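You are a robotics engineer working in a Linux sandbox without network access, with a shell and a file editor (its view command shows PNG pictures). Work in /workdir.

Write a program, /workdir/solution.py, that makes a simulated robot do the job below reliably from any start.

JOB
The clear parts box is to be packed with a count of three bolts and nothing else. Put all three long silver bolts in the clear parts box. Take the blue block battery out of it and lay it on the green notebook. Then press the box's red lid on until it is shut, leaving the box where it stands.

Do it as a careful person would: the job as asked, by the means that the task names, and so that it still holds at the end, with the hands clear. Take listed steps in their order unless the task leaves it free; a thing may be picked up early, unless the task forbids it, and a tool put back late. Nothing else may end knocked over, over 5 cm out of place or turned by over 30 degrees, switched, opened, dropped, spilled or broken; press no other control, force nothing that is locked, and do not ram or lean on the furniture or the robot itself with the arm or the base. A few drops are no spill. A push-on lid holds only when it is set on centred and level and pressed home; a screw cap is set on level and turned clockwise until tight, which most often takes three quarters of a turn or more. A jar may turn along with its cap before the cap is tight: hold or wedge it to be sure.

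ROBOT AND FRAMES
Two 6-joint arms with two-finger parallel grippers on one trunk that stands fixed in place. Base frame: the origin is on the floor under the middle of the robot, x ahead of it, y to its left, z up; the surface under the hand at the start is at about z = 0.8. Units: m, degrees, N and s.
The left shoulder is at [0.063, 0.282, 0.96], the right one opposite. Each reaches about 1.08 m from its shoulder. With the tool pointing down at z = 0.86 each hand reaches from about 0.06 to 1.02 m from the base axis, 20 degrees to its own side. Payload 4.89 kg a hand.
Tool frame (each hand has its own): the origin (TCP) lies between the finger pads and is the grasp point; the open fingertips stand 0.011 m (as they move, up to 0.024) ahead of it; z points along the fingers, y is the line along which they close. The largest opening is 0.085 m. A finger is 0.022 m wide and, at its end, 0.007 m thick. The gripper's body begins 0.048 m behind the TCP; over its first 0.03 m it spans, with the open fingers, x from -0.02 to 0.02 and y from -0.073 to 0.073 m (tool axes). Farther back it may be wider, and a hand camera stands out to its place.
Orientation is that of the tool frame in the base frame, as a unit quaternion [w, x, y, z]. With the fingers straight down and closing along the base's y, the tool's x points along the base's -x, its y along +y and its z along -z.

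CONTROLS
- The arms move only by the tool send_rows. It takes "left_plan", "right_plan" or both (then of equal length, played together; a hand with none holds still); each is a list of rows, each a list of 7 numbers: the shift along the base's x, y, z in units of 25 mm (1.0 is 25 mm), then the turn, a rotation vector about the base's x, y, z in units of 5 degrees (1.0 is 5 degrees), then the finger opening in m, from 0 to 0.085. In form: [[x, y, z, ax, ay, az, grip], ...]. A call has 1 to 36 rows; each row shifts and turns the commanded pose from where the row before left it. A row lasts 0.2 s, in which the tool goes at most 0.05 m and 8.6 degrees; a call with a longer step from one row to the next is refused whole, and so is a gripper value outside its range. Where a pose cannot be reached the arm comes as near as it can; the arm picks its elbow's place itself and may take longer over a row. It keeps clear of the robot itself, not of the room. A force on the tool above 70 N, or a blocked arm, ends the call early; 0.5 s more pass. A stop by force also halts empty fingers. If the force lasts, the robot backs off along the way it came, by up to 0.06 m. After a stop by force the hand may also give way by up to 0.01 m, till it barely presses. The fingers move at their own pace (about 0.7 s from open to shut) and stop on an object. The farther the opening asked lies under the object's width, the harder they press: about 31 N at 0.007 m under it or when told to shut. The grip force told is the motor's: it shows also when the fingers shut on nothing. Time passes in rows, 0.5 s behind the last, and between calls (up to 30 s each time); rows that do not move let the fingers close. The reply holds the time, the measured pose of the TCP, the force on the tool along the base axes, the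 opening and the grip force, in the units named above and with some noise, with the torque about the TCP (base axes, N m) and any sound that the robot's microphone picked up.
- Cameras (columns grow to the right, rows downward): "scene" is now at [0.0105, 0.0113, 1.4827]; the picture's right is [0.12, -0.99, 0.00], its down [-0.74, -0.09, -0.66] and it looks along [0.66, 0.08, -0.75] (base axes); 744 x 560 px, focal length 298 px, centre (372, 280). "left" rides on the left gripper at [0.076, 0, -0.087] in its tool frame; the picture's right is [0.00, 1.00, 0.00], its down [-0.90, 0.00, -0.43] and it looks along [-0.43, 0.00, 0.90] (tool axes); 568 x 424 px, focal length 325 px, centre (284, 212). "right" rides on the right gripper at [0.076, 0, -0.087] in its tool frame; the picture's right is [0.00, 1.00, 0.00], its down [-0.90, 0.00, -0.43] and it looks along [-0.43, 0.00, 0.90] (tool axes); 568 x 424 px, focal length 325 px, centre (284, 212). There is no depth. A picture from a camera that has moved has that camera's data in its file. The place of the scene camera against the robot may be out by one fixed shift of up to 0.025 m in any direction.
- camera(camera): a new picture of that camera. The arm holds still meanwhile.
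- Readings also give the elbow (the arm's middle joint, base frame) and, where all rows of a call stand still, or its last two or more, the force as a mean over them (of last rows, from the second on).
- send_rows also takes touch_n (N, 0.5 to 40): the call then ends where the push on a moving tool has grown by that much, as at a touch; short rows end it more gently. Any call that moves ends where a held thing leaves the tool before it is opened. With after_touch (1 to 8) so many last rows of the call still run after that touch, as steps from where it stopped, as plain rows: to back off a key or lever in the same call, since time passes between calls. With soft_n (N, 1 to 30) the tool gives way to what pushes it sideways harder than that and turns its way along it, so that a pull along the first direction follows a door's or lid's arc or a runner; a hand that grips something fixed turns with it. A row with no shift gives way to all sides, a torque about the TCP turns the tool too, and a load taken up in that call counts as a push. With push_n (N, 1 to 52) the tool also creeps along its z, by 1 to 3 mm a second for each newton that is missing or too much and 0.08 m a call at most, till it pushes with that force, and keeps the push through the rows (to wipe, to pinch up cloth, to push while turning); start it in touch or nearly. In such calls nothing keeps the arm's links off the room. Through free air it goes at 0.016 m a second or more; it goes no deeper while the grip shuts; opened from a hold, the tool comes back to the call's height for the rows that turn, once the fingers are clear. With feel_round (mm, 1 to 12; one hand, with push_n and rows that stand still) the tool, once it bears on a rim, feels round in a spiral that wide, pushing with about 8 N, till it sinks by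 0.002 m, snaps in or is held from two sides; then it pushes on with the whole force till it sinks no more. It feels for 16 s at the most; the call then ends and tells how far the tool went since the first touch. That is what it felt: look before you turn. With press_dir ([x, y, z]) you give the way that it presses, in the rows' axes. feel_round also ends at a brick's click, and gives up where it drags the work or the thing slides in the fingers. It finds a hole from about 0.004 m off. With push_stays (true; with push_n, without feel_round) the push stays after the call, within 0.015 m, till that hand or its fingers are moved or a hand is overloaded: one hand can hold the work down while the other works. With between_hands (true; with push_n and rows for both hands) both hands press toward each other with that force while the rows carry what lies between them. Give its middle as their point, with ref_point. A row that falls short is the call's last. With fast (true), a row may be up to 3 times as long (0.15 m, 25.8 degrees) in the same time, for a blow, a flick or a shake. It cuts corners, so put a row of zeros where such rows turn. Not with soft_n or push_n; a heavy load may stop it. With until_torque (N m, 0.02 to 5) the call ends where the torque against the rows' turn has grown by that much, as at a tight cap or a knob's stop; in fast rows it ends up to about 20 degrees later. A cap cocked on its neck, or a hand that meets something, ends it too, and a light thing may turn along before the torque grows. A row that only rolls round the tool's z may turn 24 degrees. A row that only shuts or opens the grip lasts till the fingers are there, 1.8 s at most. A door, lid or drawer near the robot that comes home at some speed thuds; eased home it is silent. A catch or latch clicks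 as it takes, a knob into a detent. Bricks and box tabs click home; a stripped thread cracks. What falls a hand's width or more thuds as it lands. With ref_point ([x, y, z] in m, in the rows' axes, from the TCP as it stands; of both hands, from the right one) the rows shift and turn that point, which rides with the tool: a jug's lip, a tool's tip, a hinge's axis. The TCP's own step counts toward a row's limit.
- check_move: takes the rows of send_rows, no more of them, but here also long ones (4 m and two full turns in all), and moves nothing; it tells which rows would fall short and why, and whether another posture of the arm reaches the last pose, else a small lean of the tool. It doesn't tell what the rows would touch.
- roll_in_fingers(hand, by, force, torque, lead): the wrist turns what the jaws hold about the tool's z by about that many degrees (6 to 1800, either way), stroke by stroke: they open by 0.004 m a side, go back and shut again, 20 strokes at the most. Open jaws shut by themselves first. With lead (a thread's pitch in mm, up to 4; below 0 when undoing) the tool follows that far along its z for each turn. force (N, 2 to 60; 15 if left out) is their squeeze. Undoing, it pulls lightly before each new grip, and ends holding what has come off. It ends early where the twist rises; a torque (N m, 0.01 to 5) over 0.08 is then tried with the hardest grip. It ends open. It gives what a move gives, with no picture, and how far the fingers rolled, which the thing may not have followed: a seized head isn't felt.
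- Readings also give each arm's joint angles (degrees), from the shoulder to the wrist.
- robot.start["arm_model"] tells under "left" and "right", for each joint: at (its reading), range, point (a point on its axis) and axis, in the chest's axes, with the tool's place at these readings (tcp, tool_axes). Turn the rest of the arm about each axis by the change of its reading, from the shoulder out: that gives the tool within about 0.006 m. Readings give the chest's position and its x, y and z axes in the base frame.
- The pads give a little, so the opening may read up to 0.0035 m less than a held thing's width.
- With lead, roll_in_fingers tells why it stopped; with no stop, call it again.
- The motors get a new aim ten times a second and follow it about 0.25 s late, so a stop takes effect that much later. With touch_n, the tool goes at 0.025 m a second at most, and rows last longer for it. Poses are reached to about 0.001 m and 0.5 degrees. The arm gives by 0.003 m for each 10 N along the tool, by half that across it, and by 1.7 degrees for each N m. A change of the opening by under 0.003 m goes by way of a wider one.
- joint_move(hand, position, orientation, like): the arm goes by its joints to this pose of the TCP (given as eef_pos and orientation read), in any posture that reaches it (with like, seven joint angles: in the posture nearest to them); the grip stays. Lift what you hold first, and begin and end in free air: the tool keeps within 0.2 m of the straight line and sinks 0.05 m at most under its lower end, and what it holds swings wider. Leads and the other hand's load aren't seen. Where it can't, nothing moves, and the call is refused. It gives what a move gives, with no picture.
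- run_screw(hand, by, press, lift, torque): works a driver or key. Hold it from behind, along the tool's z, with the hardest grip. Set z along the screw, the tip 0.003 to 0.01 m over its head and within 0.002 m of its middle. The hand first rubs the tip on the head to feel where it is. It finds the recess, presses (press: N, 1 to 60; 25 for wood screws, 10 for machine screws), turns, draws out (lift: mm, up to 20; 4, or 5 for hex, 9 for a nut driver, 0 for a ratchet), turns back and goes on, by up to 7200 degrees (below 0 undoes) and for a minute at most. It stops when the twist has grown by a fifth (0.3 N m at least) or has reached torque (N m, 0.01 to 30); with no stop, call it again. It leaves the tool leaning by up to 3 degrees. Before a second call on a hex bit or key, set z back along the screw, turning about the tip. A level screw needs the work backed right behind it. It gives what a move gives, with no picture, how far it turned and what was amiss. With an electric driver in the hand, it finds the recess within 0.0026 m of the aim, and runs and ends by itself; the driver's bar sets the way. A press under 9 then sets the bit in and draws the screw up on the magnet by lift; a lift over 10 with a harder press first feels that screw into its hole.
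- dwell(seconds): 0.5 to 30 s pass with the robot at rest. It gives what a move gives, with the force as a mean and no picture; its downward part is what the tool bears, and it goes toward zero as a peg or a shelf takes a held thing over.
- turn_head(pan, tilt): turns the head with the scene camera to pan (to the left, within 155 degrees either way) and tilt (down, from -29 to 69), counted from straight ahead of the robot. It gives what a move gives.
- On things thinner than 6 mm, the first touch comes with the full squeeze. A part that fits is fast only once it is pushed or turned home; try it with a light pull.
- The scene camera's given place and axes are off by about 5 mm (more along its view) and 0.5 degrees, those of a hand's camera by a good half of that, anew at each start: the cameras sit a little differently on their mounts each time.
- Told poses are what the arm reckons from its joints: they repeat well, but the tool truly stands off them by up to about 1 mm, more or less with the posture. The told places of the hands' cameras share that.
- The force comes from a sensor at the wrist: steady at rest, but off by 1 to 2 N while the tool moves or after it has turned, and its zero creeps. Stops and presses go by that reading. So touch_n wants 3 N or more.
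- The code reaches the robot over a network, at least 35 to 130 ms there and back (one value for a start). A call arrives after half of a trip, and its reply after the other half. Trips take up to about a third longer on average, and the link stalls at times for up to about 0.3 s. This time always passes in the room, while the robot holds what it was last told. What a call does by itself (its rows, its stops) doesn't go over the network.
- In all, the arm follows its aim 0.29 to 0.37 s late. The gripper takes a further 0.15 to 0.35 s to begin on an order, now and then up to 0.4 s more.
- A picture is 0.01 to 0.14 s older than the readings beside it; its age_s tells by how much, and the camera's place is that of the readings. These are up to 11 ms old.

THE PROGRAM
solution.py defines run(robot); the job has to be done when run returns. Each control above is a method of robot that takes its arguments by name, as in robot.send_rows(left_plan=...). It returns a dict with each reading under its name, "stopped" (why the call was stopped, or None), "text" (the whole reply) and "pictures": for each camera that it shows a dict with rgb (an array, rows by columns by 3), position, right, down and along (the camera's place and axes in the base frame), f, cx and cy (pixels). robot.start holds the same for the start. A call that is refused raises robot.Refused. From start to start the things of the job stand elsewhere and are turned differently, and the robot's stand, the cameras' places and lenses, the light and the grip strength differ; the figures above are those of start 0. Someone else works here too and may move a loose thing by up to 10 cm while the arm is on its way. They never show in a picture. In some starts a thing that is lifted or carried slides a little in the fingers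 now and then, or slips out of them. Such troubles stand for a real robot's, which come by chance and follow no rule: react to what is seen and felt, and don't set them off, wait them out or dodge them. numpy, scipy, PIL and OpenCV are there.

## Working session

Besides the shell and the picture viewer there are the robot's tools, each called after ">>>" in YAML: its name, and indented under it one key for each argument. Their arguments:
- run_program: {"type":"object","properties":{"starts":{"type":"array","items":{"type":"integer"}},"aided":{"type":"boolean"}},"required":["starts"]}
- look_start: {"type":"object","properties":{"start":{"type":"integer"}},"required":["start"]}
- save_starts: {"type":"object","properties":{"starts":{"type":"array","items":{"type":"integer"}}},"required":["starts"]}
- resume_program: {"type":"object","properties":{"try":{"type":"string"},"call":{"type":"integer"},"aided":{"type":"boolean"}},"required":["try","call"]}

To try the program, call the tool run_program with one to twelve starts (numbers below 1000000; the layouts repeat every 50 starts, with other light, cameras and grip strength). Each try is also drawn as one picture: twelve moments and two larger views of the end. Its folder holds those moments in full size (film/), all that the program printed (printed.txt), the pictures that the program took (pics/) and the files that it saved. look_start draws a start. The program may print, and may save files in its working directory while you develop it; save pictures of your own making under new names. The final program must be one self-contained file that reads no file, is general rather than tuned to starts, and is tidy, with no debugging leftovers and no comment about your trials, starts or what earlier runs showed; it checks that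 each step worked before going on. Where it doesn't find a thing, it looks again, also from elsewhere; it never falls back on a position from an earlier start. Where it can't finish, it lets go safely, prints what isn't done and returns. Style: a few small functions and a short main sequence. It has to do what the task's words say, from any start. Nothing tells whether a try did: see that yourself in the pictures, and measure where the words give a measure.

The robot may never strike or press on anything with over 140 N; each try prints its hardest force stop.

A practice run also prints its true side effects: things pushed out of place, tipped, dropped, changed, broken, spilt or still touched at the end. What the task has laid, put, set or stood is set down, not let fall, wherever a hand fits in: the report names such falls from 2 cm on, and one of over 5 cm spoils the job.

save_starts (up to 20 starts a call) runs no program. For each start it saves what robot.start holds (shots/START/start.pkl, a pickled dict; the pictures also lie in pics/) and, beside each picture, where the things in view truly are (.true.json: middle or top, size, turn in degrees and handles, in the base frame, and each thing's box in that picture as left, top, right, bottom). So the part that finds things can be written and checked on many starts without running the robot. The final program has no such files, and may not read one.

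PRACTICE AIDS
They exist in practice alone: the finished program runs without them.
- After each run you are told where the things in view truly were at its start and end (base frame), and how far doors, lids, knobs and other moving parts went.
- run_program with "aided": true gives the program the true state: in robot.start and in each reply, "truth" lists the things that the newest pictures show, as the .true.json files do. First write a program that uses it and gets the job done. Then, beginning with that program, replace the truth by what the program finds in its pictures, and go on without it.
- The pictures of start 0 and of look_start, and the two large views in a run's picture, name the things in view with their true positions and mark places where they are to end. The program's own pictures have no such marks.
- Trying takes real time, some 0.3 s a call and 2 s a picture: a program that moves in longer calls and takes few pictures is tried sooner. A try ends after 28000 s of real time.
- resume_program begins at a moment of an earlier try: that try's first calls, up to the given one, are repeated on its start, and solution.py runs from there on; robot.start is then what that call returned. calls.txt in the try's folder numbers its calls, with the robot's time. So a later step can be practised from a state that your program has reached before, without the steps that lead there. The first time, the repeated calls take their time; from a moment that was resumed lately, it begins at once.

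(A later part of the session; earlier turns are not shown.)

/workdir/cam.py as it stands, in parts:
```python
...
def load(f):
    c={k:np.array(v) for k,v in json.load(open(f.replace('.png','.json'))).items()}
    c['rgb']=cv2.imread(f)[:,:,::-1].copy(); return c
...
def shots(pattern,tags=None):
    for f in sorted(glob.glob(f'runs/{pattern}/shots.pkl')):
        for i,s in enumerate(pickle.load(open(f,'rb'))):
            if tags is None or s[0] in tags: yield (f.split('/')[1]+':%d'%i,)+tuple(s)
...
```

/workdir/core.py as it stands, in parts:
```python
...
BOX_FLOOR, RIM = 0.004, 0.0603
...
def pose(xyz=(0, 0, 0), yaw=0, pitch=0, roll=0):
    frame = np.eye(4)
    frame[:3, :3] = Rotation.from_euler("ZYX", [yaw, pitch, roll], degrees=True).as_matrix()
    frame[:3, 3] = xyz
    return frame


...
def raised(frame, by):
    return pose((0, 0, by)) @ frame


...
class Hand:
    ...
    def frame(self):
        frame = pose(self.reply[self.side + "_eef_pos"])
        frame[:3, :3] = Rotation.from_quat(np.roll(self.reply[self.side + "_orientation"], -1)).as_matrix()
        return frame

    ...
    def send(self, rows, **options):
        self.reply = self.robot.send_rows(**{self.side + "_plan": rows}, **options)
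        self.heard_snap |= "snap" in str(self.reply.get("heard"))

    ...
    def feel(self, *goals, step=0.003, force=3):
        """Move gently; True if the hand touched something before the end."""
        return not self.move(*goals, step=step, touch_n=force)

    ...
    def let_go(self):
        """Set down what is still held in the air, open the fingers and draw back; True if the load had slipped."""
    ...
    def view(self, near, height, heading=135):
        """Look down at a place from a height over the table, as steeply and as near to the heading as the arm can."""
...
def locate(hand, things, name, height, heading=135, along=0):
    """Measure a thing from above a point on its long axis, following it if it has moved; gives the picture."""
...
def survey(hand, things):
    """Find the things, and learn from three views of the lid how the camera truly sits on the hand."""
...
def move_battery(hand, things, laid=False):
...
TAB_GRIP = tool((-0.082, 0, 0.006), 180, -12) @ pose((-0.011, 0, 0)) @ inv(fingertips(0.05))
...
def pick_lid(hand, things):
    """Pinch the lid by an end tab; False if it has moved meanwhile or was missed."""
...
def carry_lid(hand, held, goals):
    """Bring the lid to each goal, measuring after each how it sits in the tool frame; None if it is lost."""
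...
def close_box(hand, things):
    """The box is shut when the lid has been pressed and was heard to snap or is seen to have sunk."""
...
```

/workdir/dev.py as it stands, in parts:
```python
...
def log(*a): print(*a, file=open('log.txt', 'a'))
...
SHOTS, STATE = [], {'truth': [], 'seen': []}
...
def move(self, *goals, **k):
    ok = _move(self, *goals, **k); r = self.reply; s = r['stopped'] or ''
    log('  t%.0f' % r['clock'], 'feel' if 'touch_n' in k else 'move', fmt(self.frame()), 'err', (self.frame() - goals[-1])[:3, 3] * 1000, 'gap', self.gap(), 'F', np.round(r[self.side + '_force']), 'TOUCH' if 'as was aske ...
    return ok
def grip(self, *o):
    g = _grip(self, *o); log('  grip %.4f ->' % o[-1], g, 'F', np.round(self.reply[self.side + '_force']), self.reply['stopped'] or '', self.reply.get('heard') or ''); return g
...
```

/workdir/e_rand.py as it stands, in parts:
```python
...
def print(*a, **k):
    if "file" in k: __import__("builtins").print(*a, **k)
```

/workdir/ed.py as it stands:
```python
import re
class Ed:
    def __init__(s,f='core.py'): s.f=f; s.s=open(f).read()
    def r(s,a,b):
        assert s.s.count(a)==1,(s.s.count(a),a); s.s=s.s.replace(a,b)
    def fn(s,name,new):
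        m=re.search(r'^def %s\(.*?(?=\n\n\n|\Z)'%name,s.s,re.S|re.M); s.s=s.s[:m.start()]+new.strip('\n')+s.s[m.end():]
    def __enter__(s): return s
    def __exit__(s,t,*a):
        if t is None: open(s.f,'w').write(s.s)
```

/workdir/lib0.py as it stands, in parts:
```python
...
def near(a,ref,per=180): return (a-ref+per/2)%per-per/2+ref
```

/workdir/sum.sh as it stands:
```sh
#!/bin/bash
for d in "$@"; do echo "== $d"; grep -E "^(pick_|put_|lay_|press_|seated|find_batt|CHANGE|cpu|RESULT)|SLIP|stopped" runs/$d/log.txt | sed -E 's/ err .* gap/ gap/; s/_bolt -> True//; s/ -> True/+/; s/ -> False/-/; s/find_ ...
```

>>> resume_program:
  try: "050_start155"
  call: 60
  aided: true

```text
start 155: the program ran to its end; ended at 224 s after 114 calls; force stops 0; side effects: none; picture: runs/052_start155/film.png
truly, at the start (base frame, m): long bolt middle [0.587, -0.001, 0.817], turned 143.0 degrees; clear parts box middle [0.87, 0.12, 0.83], turned -135.0 degrees; long bolt middle [0.667, -0.061, 0.817], turned 143.0 degrees; long bolt middle [0.635, 0.063, 0.817], turned 143.0 degrees; block battery middle [0.845, 0.096, 0.828], turned -135.0 degrees; notebook middle [0.652, 0.0, 0.806], turned -127.0 degrees; lid middle [0.583, -0.216, 0.818], turned -135.0 degrees; pliers middle [0.638, -0.327, 0.808], turned -143.0 degrees; cross screwdriver middle [0.788, -0.18, 0.815], turned -131.0 degrees; black fan lead middle [0.801, -0.369, 0.802]; hand brush middle [0.462, -0.169, 0.818], turned -132.0 degrees; insulating tape middle [0.644, -0.502, 0.809], turned -135.0 degrees; black banana plug middle [0.916, -0.259, 0.804], turned -135.0 degrees; fan rotor middle [0.912, -0.459, 0.848], turned to 0.0 degrees (shut 0.0, open 360.0); red fan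 lead middle [0.934, -0.348, 0.802]; test fan middle [0.912, -0.459, 0.844], turned -135.0 degrees
truly, at the end (base frame, m): long bolt middle [0.59, 0.001, 0.816], turned 141.0 degrees; clear parts box middle [0.87, 0.12, 0.83], turned -135.0 degrees; long bolt middle [0.669, -0.059, 0.816], turned 143.0 degrees; notebook middle [0.652, 0.0, 0.806], turned -127.0 degrees; lid middle [0.583, -0.216, 0.818], turned -135.0 degrees; hand brush middle [0.462, -0.169, 0.818], turned -132.0 degrees; cross screwdriver middle [0.788, -0.18, 0.815], turned -131.0 degrees; pliers middle [0.638, -0.327, 0.808], turned -143.0 degrees; spare servo middle [0.926, -0.085, 0.821], turned -150.0 degrees; insulating tape middle [0.644, -0.502, 0.809], turned -135.0 degrees; top tool cabinet drawer middle [0.599, -0.175, 0.537], slid to 0.0 (shut 0.0, open 0.315); black banana plug middle [0.916, -0.259, 0.804], turned -135.0 degrees; spare servo middle [1.004, -0.085, 0.821], turned -110.0 degrees; burnt out servo middle [0.979, -0.166, 0.82], turned -127.0 degrees; black fan lead middle [0.801, -0.369, 0.802]
truly, parts that move: fan rotor turns from 0 (shut) to 360 (open) degrees: 0 at the start, 0 to 0 on the way, 0 at the end; top tool cabinet drawer slides from 0 (shut) to 315 (open) mm: 0 at the start, 0 to 0 on the way, 0 at the end; second tool cabinet drawer slides from 0 (shut) to 315 (open) mm: 0 at the start, 0 to 0 on the way, 0 at the end
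```

```bash
cd /workdir && sed -n 9,14p runs/052_start155/log.txt | cut -c1-150; grep RESULT runs/052_start155/log.txt | sed -E 's/RESULT //; s/<\S+ \S+ //; s/\|.*>//' | tr '\n' ';'
```

```text
  grip 0.0000 -> 0.0036 F [0. 0. 0.]  
<588.6 0.4 837.2|139.9 -0.1 0.0>
      TRUE long bolt [0.588, 0.001, 0.817] 141.0 29
  look #1 experiment<run
  grip 0.0200 -> 0.02 F [ 0. -0. -0.]  
  t76 move <588.7 1.3 844.4|140.4 -0.1 -0.1> err [-0.2  0.6 -0.2] gap 0.02 F [-0. -0. -1.]  
0 0.0036 836.8 False;1 0.004 837.1 False;0 0.0036 837.0 False;1 0.004 837.1 False;0 0.004 837.2 False;1 0.0036 837.2 False;0 0.0036 837.0 False;1 0.0036 837.0 False;0 0.0036 837.1 False;1 0.0036 837.0 False;0 0.0036 837.3 False;1 0.0036 837.0 False;0 0.0036 836.8 False;1 0.0036 837.0 False;0 0.0036 837.0 False;1 0.0036 837.3 False;0 0.0036 836.9 False;1 0.0036 837.4 False;0 0.0036 837.2 False;1 0.0036 836.9 False;0 0.0036 837.1 False;1 0.0036 837.3 False;0 0.0036 837.1 False;1 0.0036 837.0 False;
```

```bash
cd /workdir && python - <<'EOF'
from ed import Ed
with Ed() as e:
    e.r('''        hand.feel(raised(grip, -0.016), step=0.002)
''', '''        hand.feel(raised(grip, -0.016), step=0.002)
    hand.grip(hand.opening - 0.011)  # so that the fingers meet the bolt slowly
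''')
EOF
cat core.py dev.py > solution.py; python -c "import solution"
```

```text
(no output)
```

>>> run_program:
  starts: [62]
  aided: true

```text
start 62: the program ran to its end; ended at 308 s after 223 calls; force stops 0; side effects: none; picture: runs/053_start62/film.png
truly, at the start (base frame, m): long bolt middle [0.749, -0.08, 0.817], turned -141.0 degrees; clear parts box middle [0.94, 0.12, 0.83], turned -135.0 degrees; long bolt middle [0.826, -0.016, 0.817], turned -141.0 degrees; long bolt middle [0.698, -0.018, 0.817], turned -141.0 degrees; block battery middle [0.916, 0.095, 0.828], turned -135.0 degrees; notebook middle [0.763, -0.016, 0.806], turned -50.0 degrees; hand brush middle [0.533, -0.169, 0.818], turned -132.0 degrees; lid middle [0.654, -0.216, 0.818], turned -135.0 degrees; pliers middle [0.709, -0.327, 0.808], turned -143.0 degrees
truly, at the end (base frame, m): clear parts box middle [0.94, 0.12, 0.83], turned -135.0 degrees; block battery middle [0.766, -0.029, 0.822], turned 11.0 degrees; notebook middle [0.763, -0.016, 0.806], turned -51.0 degrees; lid middle [0.94, 0.12, 0.859], turned -135.0 degrees; cross screwdriver middle [0.859, -0.18, 0.815], turned -131.0 degrees; spare servo middle [0.997, -0.085, 0.821], turned -150.0 degrees; hand brush middle [0.533, -0.169, 0.818], turned -132.0 degrees; hex key middle [1.05, 0.018, 0.802], turned -125.0 degrees; pliers middle [0.709, -0.327, 0.808], turned -143.0 degrees; spare servo middle [1.075, -0.085, 0.821], turned -110.0 degrees; burnt out servo middle [1.05, -0.166, 0.82], turned -127.0 degrees
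truly, parts that move: fan rotor turns from 0 (shut) to 360 (open) degrees: 0 at the start, 0 to 0 on the way, 0 at the end; top tool cabinet drawer slides from 0 (shut) to 315 (open) mm: 0 at the start, 0 to 0 on the way, 0 at the end; second tool cabinet drawer slides from 0 (shut) to 315 (open) mm: 0 at the start, 0 to 0 on the way, 0 at the end
The lid slipped out of the fingers.
```

```bash
cd /workdir && ./sum.sh 053_start62; sed -n '/^pick_lid/,$p' runs/053_start62/log.txt | grep -E "TRUE lid|fit lid|pick_lid|seated|grip|TOUCH|carry|SLIP" | cut -c1-130 | head -24
```

```text
== 053_start62
standing;pick;put;T367;pick;put;T167;pick;put;T130;standing;lay_battery+;standing;lay_battery+;flat;z799.3-;pick_lid+;  t228 move <585.5 -284.2 919.9> SLIP ;z799.5-;pick_lid+;z842.5+;z842.7+;press_lid -> None;flat;cpu 12 shots 40;
pick_lid -> True
  t228 move <585.5 -284.2 919.9|-134.9 7.7 -8.4> err [-0.1  0.1 -0.2] gap 0.0 F [-1.  0. -1.] SLIP 
carry_lid -> None
  grip 0.0080 -> 0.008 F [-1.  1. -0.]  
      TRUE lid [0.654, -0.217, 0.818] -135.0 0
fit lid -> [1 <654.8 -217.2 799.5|45.1 0.4 -0.7>]
seated <654.8 -217.2 799.5|45.1 0.4 -0.7> -> False
choose_grip -> [<586.2 -285.5 824.0|-134.9 7.7 -8.7> 0.065]
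  look #32 pick_lid<g
fit lid -> [1 <654.4 -217.5 799.5|45.0 0.4 -0.7>]
  grip 0.0520 -> 0.0525 F [ 0.  0. -1.]  
  grip 0.0000 -> 0.05 F [1. 0. 2.]  
pick_lid -> True
      TRUE lid [0.654, -0.218, 0.913] -135.0 0
  look #33 carry_lid<g
fit lid -> [1 <656.0 -216.9 894.7|45.3 0.6 0.3>]
      TRUE lid [0.798, -0.022, 0.914] -135.0 1
  look #34 carry_lid<g
fit lid -> [1 <800.0 -21.0 896.4|45.4 -0.4 -0.5>]
      TRUE lid [0.94, 0.12, 0.908] -135.0 0
  look #35 carry_lid<g
fit lid -> [1 <941.4 121.1 889.2|45.0 0.0 -0.2>]
carry_lid -> <91.5 -0.8 44.2|-180.6 0.9 -11.9>
  t267 feel <871.6 51.9 866.4|-135.5 7.6 -9.5> err [0.4 0.6 3.8] gap 0.05 F [-0. -1.  1.] TOUCH 
```

>>> run_program:
  starts: [57,151,152,154,155,156,158,159,160,161]
  aided: true

```text
start 57: the program ran to its end; ended at 249 s after 190 calls; force stops 0; side effects: none; picture: runs/054_start57/film.png
truly, at the start (base frame, m): long bolt middle [0.672, 0.035, 0.817], turned 141.0 degrees; clear parts box middle [0.905, 0.156, 0.83], turned -135.0 degrees; long bolt middle [0.749, -0.028, 0.817], turned 141.0 degrees; long bolt middle [0.722, 0.098, 0.817], turned 141.0 degrees; block battery middle [0.88, 0.131, 0.828], turned -135.0 degrees; notebook middle [0.737, 0.034, 0.806], turned -129.0 degrees; lid middle [0.619, -0.18, 0.818], turned -135.0 degrees; hand brush middle [0.498, -0.133, 0.818], turned -132.0 degrees; pliers middle [0.674, -0.291, 0.808], turned -143.0 degrees; cross screwdriver middle [0.824, -0.145, 0.815], turned -131.0 degrees; black fan lead middle [0.836, -0.333, 0.802]; insulating tape middle [0.679, -0.467, 0.809], turned -135.0 degrees
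truly, at the end (base frame, m): clear parts box middle [0.905, 0.157, 0.83], turned -135.0 degrees; block battery middle [0.734, 0.033, 0.826], turned 106.0 degrees; notebook middle [0.737, 0.034, 0.806], turned -129.0 degrees; lid middle [0.905, 0.157, 0.859], turned -135.0 degrees; cross screwdriver middle [0.824, -0.145, 0.815], turned -131.0 degrees; spare servo middle [0.962, -0.049, 0.821], turned -150.0 degrees; hex key middle [1.015, 0.053, 0.802], turned -125.0 degrees; hand brush middle [0.498, -0.133, 0.818], turned -132.0 degrees; pliers middle [0.674, -0.291, 0.808], turned -143.0 degrees; spare servo middle [1.039, -0.049, 0.821], turned -110.0 degrees; burnt out servo middle [1.015, -0.131, 0.82], turned -127.0 degrees; black banana plug middle [0.952, -0.223, 0.804], turned -135.0 degrees; insulating tape middle [0.679, -0.467, 0.809], turned -135.0 degrees
truly, parts that move: fan rotor turns from 0 (shut) to 360 (open) degrees: 0 at the start, 0 to 0 on the way, 0 at the end; top tool cabinet drawer slides from 0 (shut) to 315 (open) mm: 0 at the start, 0 to 0 on the way, 0 at the end; second tool cabinet drawer slides from 0 (shut) to 315 (open) mm: 0 at the start, 0 to 0 on the way, 0 at the end
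The battery slipped out of the fingers.

start 151: the program ran to its end; ended at 288 s after 195 calls; force stops 0; side effects: none; picture: runs/054_start151/film.png
truly, at the start (base frame, m): long bolt middle [0.725, 0.105, 0.817], turned 40.0 degrees; clear parts box middle [0.905, 0.156, 0.83], turned -135.0 degrees; long bolt middle [0.648, 0.042, 0.817], turned 40.0 degrees; block battery middle [0.88, 0.131, 0.828], turned -135.0 degrees; notebook middle [0.711, 0.042, 0.806], turned 130.0 degrees; hand brush middle [0.498, -0.133, 0.818], turned -132.0 degrees; lid middle [0.619, -0.18, 0.818], turned -135.0 degrees; pliers middle [0.673, -0.291, 0.808], turned -143.0 degrees; insulating tape middle [0.679, -0.467, 0.809], turned -135.0 degrees; cross screwdriver middle [0.824, -0.145, 0.815], turned -131.0 degrees; black fan lead middle [0.836, -0.333, 0.802]
truly, at the end (base frame, m): clear parts box middle [0.906, 0.156, 0.83], turned -135.0 degrees; block battery middle [0.708, 0.046, 0.822], turned -170.0 degrees; notebook middle [0.711, 0.042, 0.806], turned 130.0 degrees; lid middle [0.906, 0.156, 0.859], turned -135.0 degrees; cross screwdriver middle [0.824, -0.145, 0.815], turned -131.0 degrees; hand brush middle [0.498, -0.133, 0.818], turned -132.0 degrees; spare servo middle [0.962, -0.049, 0.821], turned -150.0 degrees; pliers middle [0.673, -0.291, 0.808], turned -143.0 degrees; spare servo middle [1.039, -0.049, 0.821], turned -110.0 degrees; insulating tape middle [0.679, -0.467, 0.809], turned -135.0 degrees; burnt out servo middle [1.015, -0.131, 0.82], turned -127.0 degrees
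truly, parts that move: fan rotor turns from 0 (shut) to 360 (open) degrees: 0 at the start, 0 to 0 on the way, 0 at the end; top tool cabinet drawer slides from 0 (shut) to 315 (open) mm: 0 at the start, 0 to 0 on the way, 0 at the end; upper arm link turns from 15 (shut) to 165 (open) degrees: 42.8 at the start, 42.8 to 42.8 on the way, 42.8 at the end; second tool cabinet drawer slides from 0 (shut) to 315 (open) mm: 0 at the start, 0 to 0 on the way, 0 at the end; board socket slides from 0 (shut) to 0 (open) mm: -0 at the start, -0 to -0 on the way, -0 at the end; reset button slides from 0 (shut) to 1 (open) mm: -0 at the start, -0 to -0 on the way, -0 at the end

start 152: the program ran to its end; ended at 292 s after 208 calls; force stops 0; side effects: none; picture: runs/054_start152/film.png
truly, at the start (base frame, m): long bolt middle [0.688, 0.025, 0.817], turned 134.0 degrees; clear parts box middle [0.976, 0.156, 0.83], turned -135.0 degrees; long bolt middle [0.757, -0.047, 0.817], turned 134.0 degrees; long bolt middle [0.746, 0.081, 0.817], turned 134.0 degrees; block battery middle [0.951, 0.131, 0.828], turned -135.0 degrees; notebook middle [0.752, 0.016, 0.806], turned -136.0 degrees; hand brush middle [0.568, -0.133, 0.818], turned -132.0 degrees; lid middle [0.689, -0.18, 0.818], turned -135.0 degrees; pliers middle [0.744, -0.291, 0.808], turned -143.0 degrees
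truly, at the end (base frame, m): clear parts box middle [0.974, 0.156, 0.83], turned -135.0 degrees; block battery middle [0.749, 0.016, 0.822], turned -170.0 degrees; notebook middle [0.752, 0.016, 0.806], turned -136.0 degrees; lid middle [0.974, 0.156, 0.859], turned -135.0 degrees; hand brush middle [0.568, -0.133, 0.818], turned -132.0 degrees; cross screwdriver middle [0.895, -0.145, 0.815], turned -131.0 degrees; spare servo middle [1.032, -0.049, 0.821], turned -150.0 degrees; pliers middle [0.744, -0.291, 0.808], turned -143.0 degrees
truly, parts that move: fan rotor turns from 0 (shut) to 360 (open) degrees: 0 at the start, 0 to 0 on the way, 0 at the end; top tool cabinet drawer slides from 0 (shut) to 315 (open) mm: 0 at the start, 0 to 0 on the way, 0 at the end; upper arm link turns from 15 (shut) to 165 (open) degrees: 42.8 at the start, 42.8 to 42.8 on the way, 42.8 at the end; second tool cabinet drawer slides from 0 (shut) to 315 (open) mm: 0 at the start, 0 to 0 on the way, 0 at the end

start 154: the program ran to its end; ended at 294 s after 204 calls; force stops 0; side effects: none; picture: runs/054_start154/film.png
truly, at the start (base frame, m): long bolt middle [0.753, -0.072, 0.817], turned -129.0 degrees; clear parts box middle [0.94, 0.12, 0.83], turned -135.0 degrees; long bolt middle [0.815, 0.006, 0.817], turned -129.0 degrees; long bolt middle [0.69, -0.022, 0.817], turned -129.0 degrees; block battery middle [0.916, 0.096, 0.828], turned -135.0 degrees; notebook middle [0.754, -0.007, 0.806], turned -39.0 degrees; lid middle [0.654, -0.216, 0.818], turned -135.0 degrees; hand brush middle [0.533, -0.169, 0.818], turned -132.0 degrees; pliers middle [0.709, -0.327, 0.808], turned -143.0 degrees; cross screwdriver middle [0.859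, -0.18, 0.815], turned -131.0 degrees; insulating tape middle [0.714, -0.502, 0.809], turned -135.0 degrees; black fan lead middle [0.872, -0.369, 0.802]
truly, at the end (base frame, m): clear parts box middle [0.94, 0.121, 0.83], turned -135.0 degrees; block battery middle [0.758, -0.006, 0.822], turned 10.0 degrees; notebook middle [0.754, -0.007, 0.806], turned -39.0 degrees; lid middle [0.94, 0.121, 0.859], turned -135.0 degrees; cross screwdriver middle [0.859, -0.18, 0.815], turned -131.0 degrees; spare servo middle [0.997, -0.085, 0.821], turned -150.0 degrees; hand brush middle [0.533, -0.169, 0.818], turned -132.0 degrees; pliers middle [0.709, -0.327, 0.808], turned -143.0 degrees; spare servo middle [1.075, -0.085, 0.821], turned -110.0 degrees; burnt out servo middle [1.05, -0.166, 0.82], turned -127.0 degrees
truly, parts that move: top tool cabinet drawer slides from 0 (shut) to 315 (open) mm: 0 at the start, 0 to 0 on the way, 0 at the end; fan rotor turns from 0 (shut) to 360 (open) degrees: 0 at the start, 0 to 0 on the way, 0 at the end; second tool cabinet drawer slides from 0 (shut) to 315 (open) mm: 0 at the start, 0 to 0 on the way, 0 at the end

start 155: the program ran to its end; ended at 367 s after 276 calls; force stops 0; side effects: none; picture: runs/054_start155/film.png
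truly, at the start (base frame, m): long bolt middle [0.587, -0.001, 0.817], turned 143.0 degrees; clear parts box middle [0.87, 0.12, 0.83], turned -135.0 degrees; long bolt middle [0.667, -0.061, 0.817], turned 143.0 degrees; long bolt middle [0.635, 0.063, 0.817], turned 143.0 degrees; block battery middle [0.845, 0.096, 0.828], turned -135.0 degrees; notebook middle [0.652, 0.0, 0.806], turned -127.0 degrees; lid middle [0.583, -0.216, 0.818], turned -135.0 degrees; pliers middle [0.638, -0.327, 0.808], turned -143.0 degrees; cross screwdriver middle [0.788, -0.18, 0.815], turned -131.0 degrees; black fan lead middle [0.801, -0.369, 0.802]; hand brush middle [0.462, -0.169, 0.818], turned -132.0 degrees; insulating tape middle [0.644, -0.502, 0.809], turned -135.0 degrees; black banana plug middle [0.916, -0.259, 0.804], turned -135.0 degrees; fan rotor middle [0.912, -0.459, 0.848], turned to 0.0 degrees (shut 0.0, open 360.0); red fan lead middle [0.934, -0.348, 0.802]; test fan middle [0.912, -0.459, 0.844], turned -135.0 degrees
truly, at the end (base frame, m): clear parts box middle [0.87, 0.12, 0.83], turned -135.0 degrees; block battery middle [0.65, -0.01, 0.822], turned -170.0 degrees; notebook middle [0.652, 0.0, 0.806], turned -127.0 degrees; lid middle [0.87, 0.12, 0.859], turned -135.0 degrees; cross screwdriver middle [0.788, -0.18, 0.815], turned -131.0 degrees; hand brush middle [0.462, -0.169, 0.818], turned -132.0 degrees; spare servo middle [0.926, -0.085, 0.821], turned -150.0 degrees; pliers middle [0.638, -0.327, 0.808], turned -143.0 degrees; insulating tape middle [0.644, -0.502, 0.809], turned -135.0 degrees
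truly, parts that move: fan rotor turns from 0 (shut) to 360 (open) degrees: 0 at the start, 0 to 0 on the way, 0 at the end; top tool cabinet drawer slides from 0 (shut) to 315 (open) mm: 0 at the start, 0 to 0 on the way, 0 at the end; second tool cabinet drawer slides from 0 (shut) to 315 (open) mm: 0 at the start, 0 to 0 on the way, 0 at the end; board socket slides from 0 (shut) to 0 (open) mm: -0 at the start, -0 to -0 on the way, -0 at the end; reset button slides from 0 (shut) to 1 (open) mm: -0 at the start, -0 to -0 on the way, -0 at the end
The fingers missed the bolt.
The bolt slipped out of the fingers.
The bolt slipped out of the fingers.
The lid slipped out of the fingers.

start 156: the program ran to its end; ended at 302 s after 215 calls; force stops 0; side effects: none; picture: runs/054_start156/film.png
truly, at the start (base frame, m): long bolt middle [0.792, 0.047, 0.817], turned -25.0 degrees; clear parts box middle [0.905, 0.156, 0.83], turned -135.0 degrees; long bolt middle [0.701, 0.089, 0.817], turned -25.0 degrees; long bolt middle [0.758, -0.025, 0.817], turned -25.0 degrees; block battery middle [0.88, 0.131, 0.828], turned -135.0 degrees; notebook middle [0.728, 0.033, 0.806], turned 65.0 degrees; lid middle [0.619, -0.18, 0.818], turned -135.0 degrees; hand brush middle [0.498, -0.133, 0.818], turned -132.0 degrees; pliers middle [0.673, -0.291, 0.808], turned -143.0 degrees
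truly, at the end (base frame, m): clear parts box middle [0.907, 0.156, 0.83], turned -135.0 degrees; block battery middle [0.73, 0.038, 0.822], turned 10.0 degrees; notebook middle [0.728, 0.032, 0.806], turned 65.0 degrees; lid middle [0.907, 0.156, 0.859], turned -135.0 degrees; cross screwdriver middle [0.824, -0.145, 0.815], turned -131.0 degrees; spare servo middle [0.962, -0.049, 0.821], turned -150.0 degrees; hex key middle [1.015, 0.053, 0.802], turned -125.0 degrees; hand brush middle [0.498, -0.133, 0.818], turned -132.0 degrees; pliers middle [0.673, -0.291, 0.808], turned -143.0 degrees; spare servo middle [1.039, -0.049, 0.821], turned -110.0 degrees; burnt out servo middle [1.015, -0.131, 0.82], turned -127.0 degrees; insulating tape middle [0.679, -0.467, 0.809], turned -135.0 degrees; black banana plug middle [0.952, -0.223, 0.804], turned -135.0 degrees
truly, parts that move: top tool cabinet drawer slides from 0 (shut) to 315 (open) mm: 0 at the start, 0 to 0 on the way, 0 at the end; fan rotor turns from 0 (shut) to 360 (open) degrees: 0 at the start, 0 to 0 on the way, 0 at the end; second tool cabinet drawer slides from 0 (shut) to 315 (open) mm: 0 at the start, 0 to 0 on the way, 0 at the end; board socket slides from 0 (shut) to 0 (open) mm: -0 at the start, -0 to -0 on the way, -0 at the end
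The bolt slipped out of the fingers.

start 158: the program ran to its end; ended at 297 s after 220 calls; force stops 0; side effects: none; picture: runs/054_start158/film.png
truly, at the start (base frame, m): clear parts box middle [0.87, 0.191, 0.83], turned -135.0 degrees; long bolt middle [0.658, 0.153, 0.817], turned -41.0 degrees; long bolt middle [0.68, 0.027, 0.817], turned -41.0 degrees; block battery middle [0.845, 0.166, 0.828], turned -135.0 degrees; notebook middle [0.668, 0.091, 0.806], turned 49.0 degrees; hand brush middle [0.462, -0.098, 0.818], turned -132.0 degrees; lid middle [0.583, -0.145, 0.818], turned -135.0 degrees; pliers middle [0.638, -0.256, 0.808], turned -143.0 degrees
truly, at the end (base frame, m): clear parts box middle [0.871, 0.192, 0.83], turned -135.0 degrees; block battery middle [0.67, 0.097, 0.822], turned -170.0 degrees; notebook middle [0.668, 0.091, 0.806], turned 49.0 degrees; lid middle [0.871, 0.192, 0.859], turned -135.0 degrees; cross screwdriver middle [0.788, -0.11, 0.815], turned -131.0 degrees; hand brush middle [0.462, -0.098, 0.818], turned -132.0 degrees; spare servo middle [0.926, -0.014, 0.821], turned -150.0 degrees; hex key middle [0.979, 0.088, 0.802], turned -125.0 degrees; pliers middle [0.638, -0.256, 0.808], turned -143.0 degrees; insulating tape middle [0.643, -0.431, 0.809], turned -135.0 degrees; spare servo middle [1.004, -0.014, 0.821], turned -110.0 degrees
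truly, parts that move: fan rotor turns from 0 (shut) to 360 (open) degrees: 0 at the start, 0 to 0 on the way, 0 at the end; top tool cabinet drawer slides from 0 (shut) to 315 (open) mm: 0 at the start, 0 to 0 on the way, 0 at the end; second tool cabinet drawer slides from 0 (shut) to 315 (open) mm: 0 at the start, 0 to 0 on the way, 0 at the end; board socket slides from 0 (shut) to 0 (open) mm: -0 at the start, -0 to -0 on the way, -0 at the end
The fingers missed the bolt.

start 159: the program ran to its end; ended at 292 s after 201 calls; force stops 0; side effects: none; picture: runs/054_start159/film.png
truly, at the start (base frame, m): long bolt middle [0.653, -0.047, 0.817], turned -147.0 degrees; clear parts box middle [0.87, 0.12, 0.83], turned -135.0 degrees; long bolt middle [0.736, 0.008, 0.817], turned -147.0 degrees; long bolt middle [0.609, 0.02, 0.817], turned -147.0 degrees; block battery middle [0.845, 0.095, 0.828], turned -135.0 degrees; notebook middle [0.674, 0.015, 0.806], turned -57.0 degrees; pliers middle [0.638, -0.327, 0.808], turned -143.0 degrees; lid middle [0.583, -0.216, 0.818], turned -135.0 degrees; black fan lead middle [0.801, -0.369, 0.802]; insulating tape middle [0.643, -0.502, 0.809], turned -135.0 degrees; cross screwdriver middle [0.788, -0.18, 0.815], turned -131.0 degrees; hand brush middle [0.462, -0.169, 0.818], turned -132.0 degrees; fan rotor middle [0.912, -0.46, 0.848], turned to 0.0 degrees (shut 0.0, open 360.0); black banana plug middle [0.916, -0.259, 0.804], turned -135.0 degrees; test fan middle [0.912, -0.46, 0.844], turned -135.0 degrees; red fan lead middle [0.933, -0.348, 0.802]
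truly, at the end (base frame, m): clear parts box middle [0.869, 0.12, 0.83], turned -135.0 degrees; block battery middle [0.675, 0.016, 0.822], turned -170.0 degrees; notebook middle [0.674, 0.015, 0.806], turned -57.0 degrees; lid middle [0.869, 0.12, 0.859], turned -135.0 degrees; cross screwdriver middle [0.788, -0.18, 0.815], turned -131.0 degrees; hand brush middle [0.462, -0.169, 0.818], turned -132.0 degrees; spare servo middle [0.926, -0.085, 0.821], turned -150.0 degrees; insulating tape middle [0.643, -0.502, 0.809], turned -135.0 degrees; pliers middle [0.638, -0.327, 0.808], turned -143.0 degrees; spare servo middle [1.004, -0.085, 0.821], turned -110.0 degrees; burnt out servo middle [0.979, -0.166, 0.82], turned -127.0 degrees
truly, parts that move: fan rotor turns from 0 (shut) to 360 (open) degrees: 0 at the start, 0 to 0 on the way, 0 at the end; top tool cabinet drawer slides from 0 (shut) to 315 (open) mm: 0 at the start, 0 to 0 on the way, 0 at the end; second tool cabinet drawer slides from 0 (shut) to 315 (open) mm: 0 at the start, 0 to 0 on the way, 0 at the end

start 160: the program ran to its end; ended at 279 s after 195 calls; force stops 0; side effects: none; picture: runs/054_start160/film.png
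truly, at the start (base frame, m): long bolt middle [0.725, -0.031, 0.817], turned -138.0 degrees; clear parts box middle [0.905, 0.156, 0.83], turned -135.0 degrees; long bolt middle [0.799, 0.036, 0.817], turned -138.0 degrees; long bolt middle [0.671, 0.028, 0.817], turned -138.0 degrees; block battery middle [0.88, 0.131, 0.828], turned -135.0 degrees; notebook middle [0.736, 0.033, 0.806], turned -48.0 degrees; lid middle [0.619, -0.18, 0.818], turned -135.0 degrees; hand brush middle [0.498, -0.133, 0.818], turned -132.0 degrees; pliers middle [0.673, -0.291, 0.808], turned -143.0 degrees; cross screwdriver middle [0.824, -0.145, 0.815], turned -131.0 degrees
truly, at the end (base frame, m): clear parts box middle [0.907, 0.154, 0.83], turned -135.0 degrees; block battery middle [0.738, 0.033, 0.822], turned 10.0 degrees; notebook middle [0.736, 0.033, 0.806], turned -48.0 degrees; lid middle [0.907, 0.154, 0.859], turned -135.0 degrees; cross screwdriver middle [0.824, -0.145, 0.815], turned -131.0 degrees; spare servo middle [0.962, -0.049, 0.821], turned -150.0 degrees; hand brush middle [0.498, -0.133, 0.818], turned -132.0 degrees; pliers middle [0.673, -0.291, 0.808], turned -143.0 degrees; spare servo middle [1.039, -0.049, 0.821], turned -110.0 degrees; burnt out servo middle [1.015, -0.131, 0.82], turned -127.0 degrees; insulating tape middle [0.679, -0.467, 0.809], turned -135.0 degrees
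truly, parts that move: top tool cabinet drawer slides from 0 (shut) to 315 (open) mm: 0 at the start, 0 to 0 on the way, 0 at the end; upper arm link turns from 15 (shut) to 165 (open) degrees: 42.8 at the start, 42.8 to 42.8 on the way, 42.8 at the end; fan rotor turns from 0 (shut) to 360 (open) degrees: 0 at the start, 0 to 0 on the way, 0 at the end; second tool cabinet drawer slides from 0 (shut) to 315 (open) mm: 0 at the start, 0 to 0 on the way, 0 at the end; board socket slides from 0 (shut) to 0 (open) mm: -0 at the start, -0 to -0 on the way, -0 at the end

start 161: the program ran to its end; ended at 283 s after 195 calls; force stops 0; side effects: none; picture: runs/054_start161/film.png
truly, at the start (base frame, m): long bolt middle [0.741, 0.003, 0.817], turned -34.0 degrees; clear parts box middle [0.87, 0.12, 0.83], turned -135.0 degrees; long bolt middle [0.658, 0.059, 0.817], turned -34.0 degrees; long bolt middle [0.696, -0.063, 0.817], turned -34.0 degrees; block battery middle [0.845, 0.096, 0.828], turned -135.0 degrees; notebook middle [0.676, -0.001, 0.806], turned 56.0 degrees; lid middle [0.583, -0.216, 0.818], turned -135.0 degrees; pliers middle [0.638, -0.327, 0.808], turned -143.0 degrees; hand brush middle [0.462, -0.169, 0.818], turned -132.0 degrees; cross screwdriver middle [0.788, -0.18, 0.815], turned -131.0 degrees; insulating tape middle [0.644, -0.502, 0.809], turned -135.0 degrees; black fan lead middle [0.801, -0.369, 0.802]
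truly, at the end (base frame, m): clear parts box middle [0.87, 0.121, 0.83], turned -135.0 degrees; block battery middle [0.677, 0.005, 0.822], turned -170.0 degrees; notebook middle [0.676, -0.001, 0.806], turned 56.0 degrees; lid middle [0.87, 0.121, 0.859], turned -135.0 degrees; cross screwdriver middle [0.788, -0.18, 0.815], turned -131.0 degrees; hand brush middle [0.462, -0.169, 0.818], turned -132.0 degrees; spare servo middle [0.926, -0.085, 0.821], turned -150.0 degrees; pliers middle [0.638, -0.327, 0.808], turned -143.0 degrees; insulating tape middle [0.644, -0.502, 0.809], turned -135.0 degrees; spare servo middle [1.004, -0.085, 0.821], turned -110.0 degrees; burnt out servo middle [0.979, -0.166, 0.82], turned -127.0 degrees
truly, parts that move: fan rotor turns from 0 (shut) to 360 (open) degrees: 0 at the start, 0 to 0 on the way, 0 at the end; top tool cabinet drawer slides from 0 (shut) to 315 (open) mm: 0 at the start, 0 to 0 on the way, 0 at the end; second tool cabinet drawer slides from 0 (shut) to 315 (open) mm: 0 at the start, 0 to 0 on the way, 0 at the end
```

```bash
cd /workdir && cat > inbox.py <<'EOF'
import pickle, sys, numpy as np
for d in sys.argv[1:]:
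    S = pickle.load(open(d + '/shots.pkl', 'rb')); best = None
    for s in S:
        b = [t for t in s[2] if t['name'] == 'long bolt']; box = [t for t in s[2] if t['name'] == 'clear parts box']
        if box and len(b) == 3: best = sum(np.hypot(*(np.array(t['centre']) - box[0]['centre'])[:2]) < 0.06 and t['centre'][2] > 0.805 for t in b)
    print(d[5:], best, end='; ')
EOF
python inbox.py runs/053* runs/054*; echo; ./sum.sh 054_start{57,155,156}; sed -n '/^pick_lid/,$p' runs/054_start155/log.txt | grep -E "TRUE lid|fit lid|pick_lid|seated|TOUCH|carry|SLIP" | cut -c1-130 | head -12; grep -B2 -A8 "lay_battery -> False" runs/054_start57/log.txt | cut -c1-130; ls e*.py
```

```text
053_start62 3; 054_start151 3; 054_start152 3; 054_start154 3; 054_start155 3; 054_start156 3; 054_start158 3; 054_start159 3; 054_start160 3; 054_start161 3; 054_start57 3; 
== 054_start57
standing;pick;put;T336;pick;put;T189;pick;put;T185;standing;  t136 move <880.2 131.3 938.3> SLIP ;lay_battery-;edgewise;lay_battery+;edgewise;z799.5-;pick_lid+;z842.2+;z842.1+;press_lid -> None;edgewise;cpu 13 shots 37;
== 054_start155
standing;pick_bolt-;F0;pick;put;T356;  t102 move <711.2 -30.6 915.5> SLIP ;pick_bolt-;F0;pick;put;T94;  t152 move <714.3 -25.6 915.5> SLIP thud;pick_bolt-;F0;pick;put;T183;standing;lay_battery+;standing;lay_battery+;flat;z799.2-;pick_lid+;  t292 move <646.9 -107.1 918.3> SLIP ;z806.9-;pick_lid+;z843.1+;z841.3+;press_lid -> None;flat;cpu 17 shots 51;
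== 054_start156
standing;pick;put;T306;  t88 move <757.6 -28.0 915.3> SLIP ;pick_bolt-;F30;pick;put;T135;pick;put;T202;standing;lay_battery+;standing;lay_battery+;flat;z799.3-;pick_lid+;z842.7+;z841.9+;press_lid -> None;flat;cpu 14 shots 40;
pick_lid -> True
      TRUE lid [0.583, -0.215, 0.914] -135.0 0
  look #39 carry_lid<g
fit lid -> [1 <583.4 -214.1 896.6|44.8 0.3 0.5>]
  t292 move <646.9 -107.1 918.3|-134.5 7.9 -8.8> err [-12.1 -17.3   0.3] gap 0.0 F [ 0.  2. -1.] SLIP 
carry_lid -> None
      TRUE lid [0.673, -0.13, 0.825] -150.0 17
fit lid -> [1 <670.0 -125.3 806.1|30.0 0.0 18.0>]
fit lid -> [1 <670.2 -124.9 806.9|30.0 0.2 19.0>]
seated <670.2 -124.9 806.9|30.0 0.2 19.0> -> False
  look #43 pick_lid<g
fit lid -> [0.9929 <670.0 -124.7 806.9|30.0 0.2 19.0>]
  t136 move <880.3 130.9 939.9|45.0 -0.2 0.2> err [-0.5  0.4 -0.1] gap 0.0 F [ 1. -1. -0.]  
  t136 move <880.2 131.3 938.3|45.2 -0.2 0.2> err [144.8  99.3  49.6] gap 0.0 F [ 0. -1. -1.] SLIP 
lay_battery -> False
  grip 0.0080 -> 0.0079 F [ 0. -1.  0.]  
  t139 move <879.8 130.8 979.5|45.1 -0.1 -0.0> err [ 0.3 -0.1 -0.2] gap 0.0079 F [-0. -0. -1.]  
  t142 move <868.5 191.2 1026.5|134.8 -10.9 -10.5> err [-0.4 -0.4  0.2] gap 0.0848 F [-1. -0. -4.]  
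      TRUE long bolt [0.914, 0.167, 0.807] 134.0 30
      TRUE long bolt [0.913, 0.16, 0.807] 135.0 30
      TRUE long bolt [0.92, 0.169, 0.807] 128.0 30
      TRUE block battery [0.885, 0.136, 0.817] -151.0 90
  look #23 view<locate
e.py
e155.py
e57.py
e62.py
e_batt.py
e_bolts.py
e_rand.py
ed.py
```

```bash
cd /workdir && cat > e_lid.py <<'EOF'
class Seated(Exception): pass
def press_lid(hand, things): raise Seated()
def truth_of(name):
    return [(t['centre'], t['yaw'], t['tilt']) for t in STATE['truth'] if t['name'] == name]
def experiment(robot):
    hand, things = Hand(robot, "left"), {}
    rng = np.random.default_rng(int(robot.start['pictures']['left']['rgb'].sum()) % 100000)
    survey(hand, things); move_battery(hand, things)
    rest = things['lid']; locate(hand, things, "box", 0.29, -135)
    for k in range(5):
        things['lid'] = rest; locate(hand, things, "lid", 0.33, -135); hand.misses = []
        assert pick_lid(hand, things)
        rim = raised(things["box"], RIM); near = rim @ pose((-0.2, 0, 0.035))
        pts = [raised(things['lid'], near[2, 3] - things['lid'][2, 3]), near, raised(rim, 0.03)]
        hand.move(pts[0] @ TAB_GRIP, step=0.025)
        rows = hand.rows([p @ TAB_GRIP for p in pts[1:]], 0.025, 7)
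        n = int(len(rows) * (k + rng.uniform()) / 5)
        rows = rows[:n + 2]
        for r in rows[-2:]: r[6] = 0.07
        hand.send(rows); hand.opening = 0.07; hand.load = None
        things['lid'] = rest; at = hand.frame() @ inv(TAB_GRIP)
        hand.view(at, 0.33, -135); log('RESULT drop', n, truth_of('lid'))
        try:
            _locate = locate
            first = [1]
            def loc(h, t, name, *a, **k):
                if first and name == 'lid': first.pop(); t['lid'] = at
                return _locate(h, t, name, *a, **k)
            globals()['locate'] = loc
            close_box(hand, things)
        except Seated: log('RESULT ok', round(hand.reply['clock']), truth_of('clear parts box'))
        except Trouble as t: log('RESULT FAIL', t); hand.let_go(); return
        finally: globals()['locate'] = _locate
        if hand.heard_snap: log('RESULT snapped'); return
        assert pick_lid(hand, things)
        rim = raised(things["box"], RIM); near = rim @ pose((-0.2, 0, 0.035))
        held = carry_lid(hand, inv(TAB_GRIP), [raised(rim, 0.03), near, raised(rest, 0.07)])
        if held is None: log('RESULT lost on return'); hand.let_go(); return
        hand.feel(raised(rest, -0.005) @ inv(held), step=0.005); hand.let_go()
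EOF
cat core.py dev.py e_lid.py > solution.py; python -c "import solution"
```

```text
(no output)
```

>>> run_program:
  starts: [151,152,154,158]
  aided: true

```text
start 151: the program ran to its end; ended at 328 s after 243 calls; force stops 0; side effects: none; picture: runs/055_start151/film.png
truly, at the start (base frame, m): long bolt middle [0.725, 0.105, 0.817], turned 40.0 degrees; clear parts box middle [0.905, 0.156, 0.83], turned -135.0 degrees; long bolt middle [0.648, 0.042, 0.817], turned 40.0 degrees; block battery middle [0.88, 0.131, 0.828], turned -135.0 degrees; notebook middle [0.711, 0.042, 0.806], turned 130.0 degrees; hand brush middle [0.498, -0.133, 0.818], turned -132.0 degrees; lid middle [0.619, -0.18, 0.818], turned -135.0 degrees; pliers middle [0.673, -0.291, 0.808], turned -143.0 degrees; insulating tape middle [0.679, -0.467, 0.809], turned -135.0 degrees; cross screwdriver middle [0.824, -0.145, 0.815], turned -131.0 degrees; black fan lead middle [0.836, -0.333, 0.802]
truly, at the end (base frame, m): long bolt middle [0.723, 0.107, 0.816], turned 40.0 degrees; clear parts box middle [0.905, 0.156, 0.83], turned -135.0 degrees; long bolt middle [0.647, 0.043, 0.816], turned 40.0 degrees; long bolt middle [0.775, 0.045, 0.816], turned 40.0 degrees; block battery middle [0.709, 0.045, 0.822], turned -170.0 degrees; notebook middle [0.711, 0.042, 0.806], turned 130.0 degrees; lid middle [0.787, -0.021, 0.826], turned -141.0 degrees; hex key middle [1.015, 0.053, 0.802], turned -125.0 degrees; spare servo middle [0.962, -0.049, 0.821], turned -150.0 degrees; wire offcut middle [1.024, 0.015, 0.801], turned -55.0 degrees; spare servo middle [1.039, -0.049, 0.821], turned -110.0 degrees; cross screwdriver middle [0.824,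 -0.145, 0.815], turned -131.0 degrees; burnt out servo middle [1.015, -0.131, 0.82], turned -127.0 degrees; controller board middle [1.191, 0.034, 0.807], turned -133.0 degrees; breadboard middle [1.175, -0.031, 0.804], turned -129.0 degrees; insulating tape middle [0.679, -0.467, 0.809], turned -135.0 degrees
truly, parts that move: fan rotor turns from 0 (shut) to 360 (open) degrees: 0 at the start, 0 to 0 on the way, 0 at the end; top tool cabinet drawer slides from 0 (shut) to 315 (open) mm: 0 at the start, 0 to 0 on the way, 0 at the end; second tool cabinet drawer slides from 0 (shut) to 315 (open) mm: 0 at the start, 0 to 0 on the way, 0 at the end; board socket slides from 0 (shut) to 0 (open) mm: -0 at the start, -0 to -0 on the way, -0 at the end

start 152: the program ran to its end; ended at 336 s after 256 calls; force stops 0; side effects: none; picture: runs/055_start152/film.png
truly, at the start (base frame, m): long bolt middle [0.688, 0.025, 0.817], turned 134.0 degrees; clear parts box middle [0.976, 0.156, 0.83], turned -135.0 degrees; long bolt middle [0.757, -0.047, 0.817], turned 134.0 degrees; long bolt middle [0.746, 0.081, 0.817], turned 134.0 degrees; block battery middle [0.951, 0.131, 0.828], turned -135.0 degrees; notebook middle [0.752, 0.016, 0.806], turned -136.0 degrees; hand brush middle [0.568, -0.133, 0.818], turned -132.0 degrees; lid middle [0.689, -0.18, 0.818], turned -135.0 degrees; pliers middle [0.744, -0.291, 0.808], turned -143.0 degrees
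truly, at the end (base frame, m): clear parts box middle [0.974, 0.155, 0.83], turned -136.0 degrees; long bolt middle [0.776, -0.033, 0.816], turned 113.0 degrees; long bolt middle [0.744, 0.079, 0.816], turned 134.0 degrees; block battery middle [0.75, 0.017, 0.822], turned -170.0 degrees; notebook middle [0.752, 0.016, 0.806], turned -136.0 degrees; lid middle [0.844, -0.021, 0.821], turned -106.0 degrees; hex key middle [1.085, 0.053, 0.802], turned -125.0 degrees; spare servo middle [1.032, -0.049, 0.821], turned -150.0 degrees; wire offcut middle [1.095, 0.015, 0.801], turned -55.0 degrees; spare servo middle [1.11, -0.049, 0.821], turned -110.0 degrees; cross screwdriver middle [0.895, -0.145, 0.815], turned -131.0 degrees; burnt out servo middle [1.085, -0.131, 0.82], turned -127.0 degrees; controller board middle [1.262, 0.035, 0.807], turned -133.0 degrees; breadboard middle [1.246, -0.031, 0.804], turned -129.0 degrees
truly, parts that move: fan rotor turns from 0 (shut) to 360 (open) degrees: 0 at the start, 0 to 0 on the way, 0 at the end; top tool cabinet drawer slides from 0 (shut) to 315 (open) mm: 0 at the start, 0 to 0 on the way, 0 at the end; second tool cabinet drawer slides from 0 (shut) to 315 (open) mm: 0 at the start, 0 to 0 on the way, 0 at the end

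start 154: the program ran to its end; ended at 562 s after 446 calls; force stops 0; side effects: none; picture: runs/055_start154/film.png
truly, at the start (base frame, m): long bolt middle [0.753, -0.072, 0.817], turned -129.0 degrees; clear parts box middle [0.94, 0.12, 0.83], turned -135.0 degrees; long bolt middle [0.815, 0.006, 0.817], turned -129.0 degrees; long bolt middle [0.69, -0.022, 0.817], turned -129.0 degrees; block battery middle [0.916, 0.096, 0.828], turned -135.0 degrees; notebook middle [0.754, -0.007, 0.806], turned -39.0 degrees; lid middle [0.654, -0.216, 0.818], turned -135.0 degrees; hand brush middle [0.533, -0.169, 0.818], turned -132.0 degrees; pliers middle [0.709, -0.327, 0.808], turned -143.0 degrees; cross screwdriver middle [0.859, -0.18, 0.815], turned -131.0 degrees; insulating tape middle [0.714, -0.502, 0.809], turned -135.0 degrees; black fan lead middle [0.872, -0.369, 0.802]
truly, at the end (base frame, m): long bolt middle [0.751, -0.071, 0.816], turned -129.0 degrees; clear parts box middle [0.942, 0.122, 0.83], turned -135.0 degrees; long bolt middle [0.689, -0.021, 0.816], turned -129.0 degrees; block battery middle [0.803, -0.035, 0.822], turned 8.0 degrees; notebook middle [0.754, -0.007, 0.806], turned -39.0 degrees; lid middle [0.879, 0.03, 0.853], turned -121.0 degrees; spare servo middle [0.997, -0.085, 0.821], turned -150.0 degrees; cross screwdriver middle [0.859, -0.18, 0.815], turned -131.0 degrees; hex key middle [1.05, 0.018, 0.802], turned -125.0 degrees; wire offcut middle [1.06, -0.02, 0.801], turned -55.0 degrees; spare servo middle [1.075, -0.085, 0.821], turned -110.0 degrees; burnt out servo middle [1.05, -0.166, 0.82], turned -127.0 degrees; black banana plug middle [0.987, -0.259, 0.804], turned -135.0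 degrees; pliers middle [0.709, -0.327, 0.808], turned -143.0 degrees; black fan lead middle [0.872, -0.369, 0.802]; breadboard middle [1.21, -0.067, 0.804], turned -129.0 degrees
truly, parts that move: top tool cabinet drawer slides from 0 (shut) to 315 (open) mm: 0 at the start, 0 to 0 on the way, 0 at the end; fan rotor turns from 0 (shut) to 360 (open) degrees: 0 at the start, 0 to 0 on the way, 0 at the end; second tool cabinet drawer slides from 0 (shut) to 315 (open) mm: 0 at the start, 0 to 0 on the way, 0 at the end
The fingers missed the lid.
The fingers missed the lid.
The fingers missed the lid.
The fingers missed the lid.
The fingers missed the lid.
The fingers missed the lid.
The fingers missed the lid.
The fingers missed the lid.
The fingers missed the lid.

start 158: the program ran to its end; ended at 576 s after 432 calls; force stops 0; side effects: none; picture: runs/055_start158/film.png
truly, at the start (base frame, m): clear parts box middle [0.87, 0.191, 0.83], turned -135.0 degrees; long bolt middle [0.658, 0.153, 0.817], turned -41.0 degrees; long bolt middle [0.68, 0.027, 0.817], turned -41.0 degrees; block battery middle [0.845, 0.166, 0.828], turned -135.0 degrees; notebook middle [0.668, 0.091, 0.806], turned 49.0 degrees; hand brush middle [0.462, -0.098, 0.818], turned -132.0 degrees; lid middle [0.583, -0.145, 0.818], turned -135.0 degrees; pliers middle [0.638, -0.256, 0.808], turned -143.0 degrees
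truly, at the end (base frame, m): block battery middle [0.67, 0.098, 0.822], turned -170.0 degrees; notebook middle [0.668, 0.091, 0.806], turned 49.0 degrees; lid middle [0.583, -0.145, 0.818], turned 45.0 degrees; hand brush middle [0.462, -0.098, 0.818], turned -132.0 degrees; pliers middle [0.638, -0.256, 0.808], turned -143.0 degrees; insulating tape middle [0.643, -0.431, 0.809], turned -135.0 degrees; black fan lead middle [0.801, -0.298, 0.802]; cross screwdriver middle [0.788, -0.11, 0.815], turned -131.0 degrees; top tool cabinet drawer middle [0.599, -0.104, 0.537], slid to 0.0 (shut 0.0, open 0.315); red fan lead middle [0.933, -0.278, 0.802]; fan rotor middle [0.912, -0.389, 0.848], turned to 0.0 degrees (shut 0.0, open 360.0); test fan middle [0.912, -0.389, 0.844], turned -135.0 degrees
truly, parts that move: fan rotor turns from 0 (shut) to 360 (open) degrees: 0 at the start, 0 to 0 on the way, 0 at the end; top tool cabinet drawer slides from 0 (shut) to 315 (open) mm: 0 at the start, 0 to 0 on the way, 0 at the end; second tool cabinet drawer slides from 0 (shut) to 315 (open) mm: 0 at the start, 0 to 0 on the way, 0 at the end; board socket slides from 0 (shut) to 0 (open) mm: -0 at the start, -0 to -0 on the way, -0 at the end
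The battery slipped out of the fingers.
```

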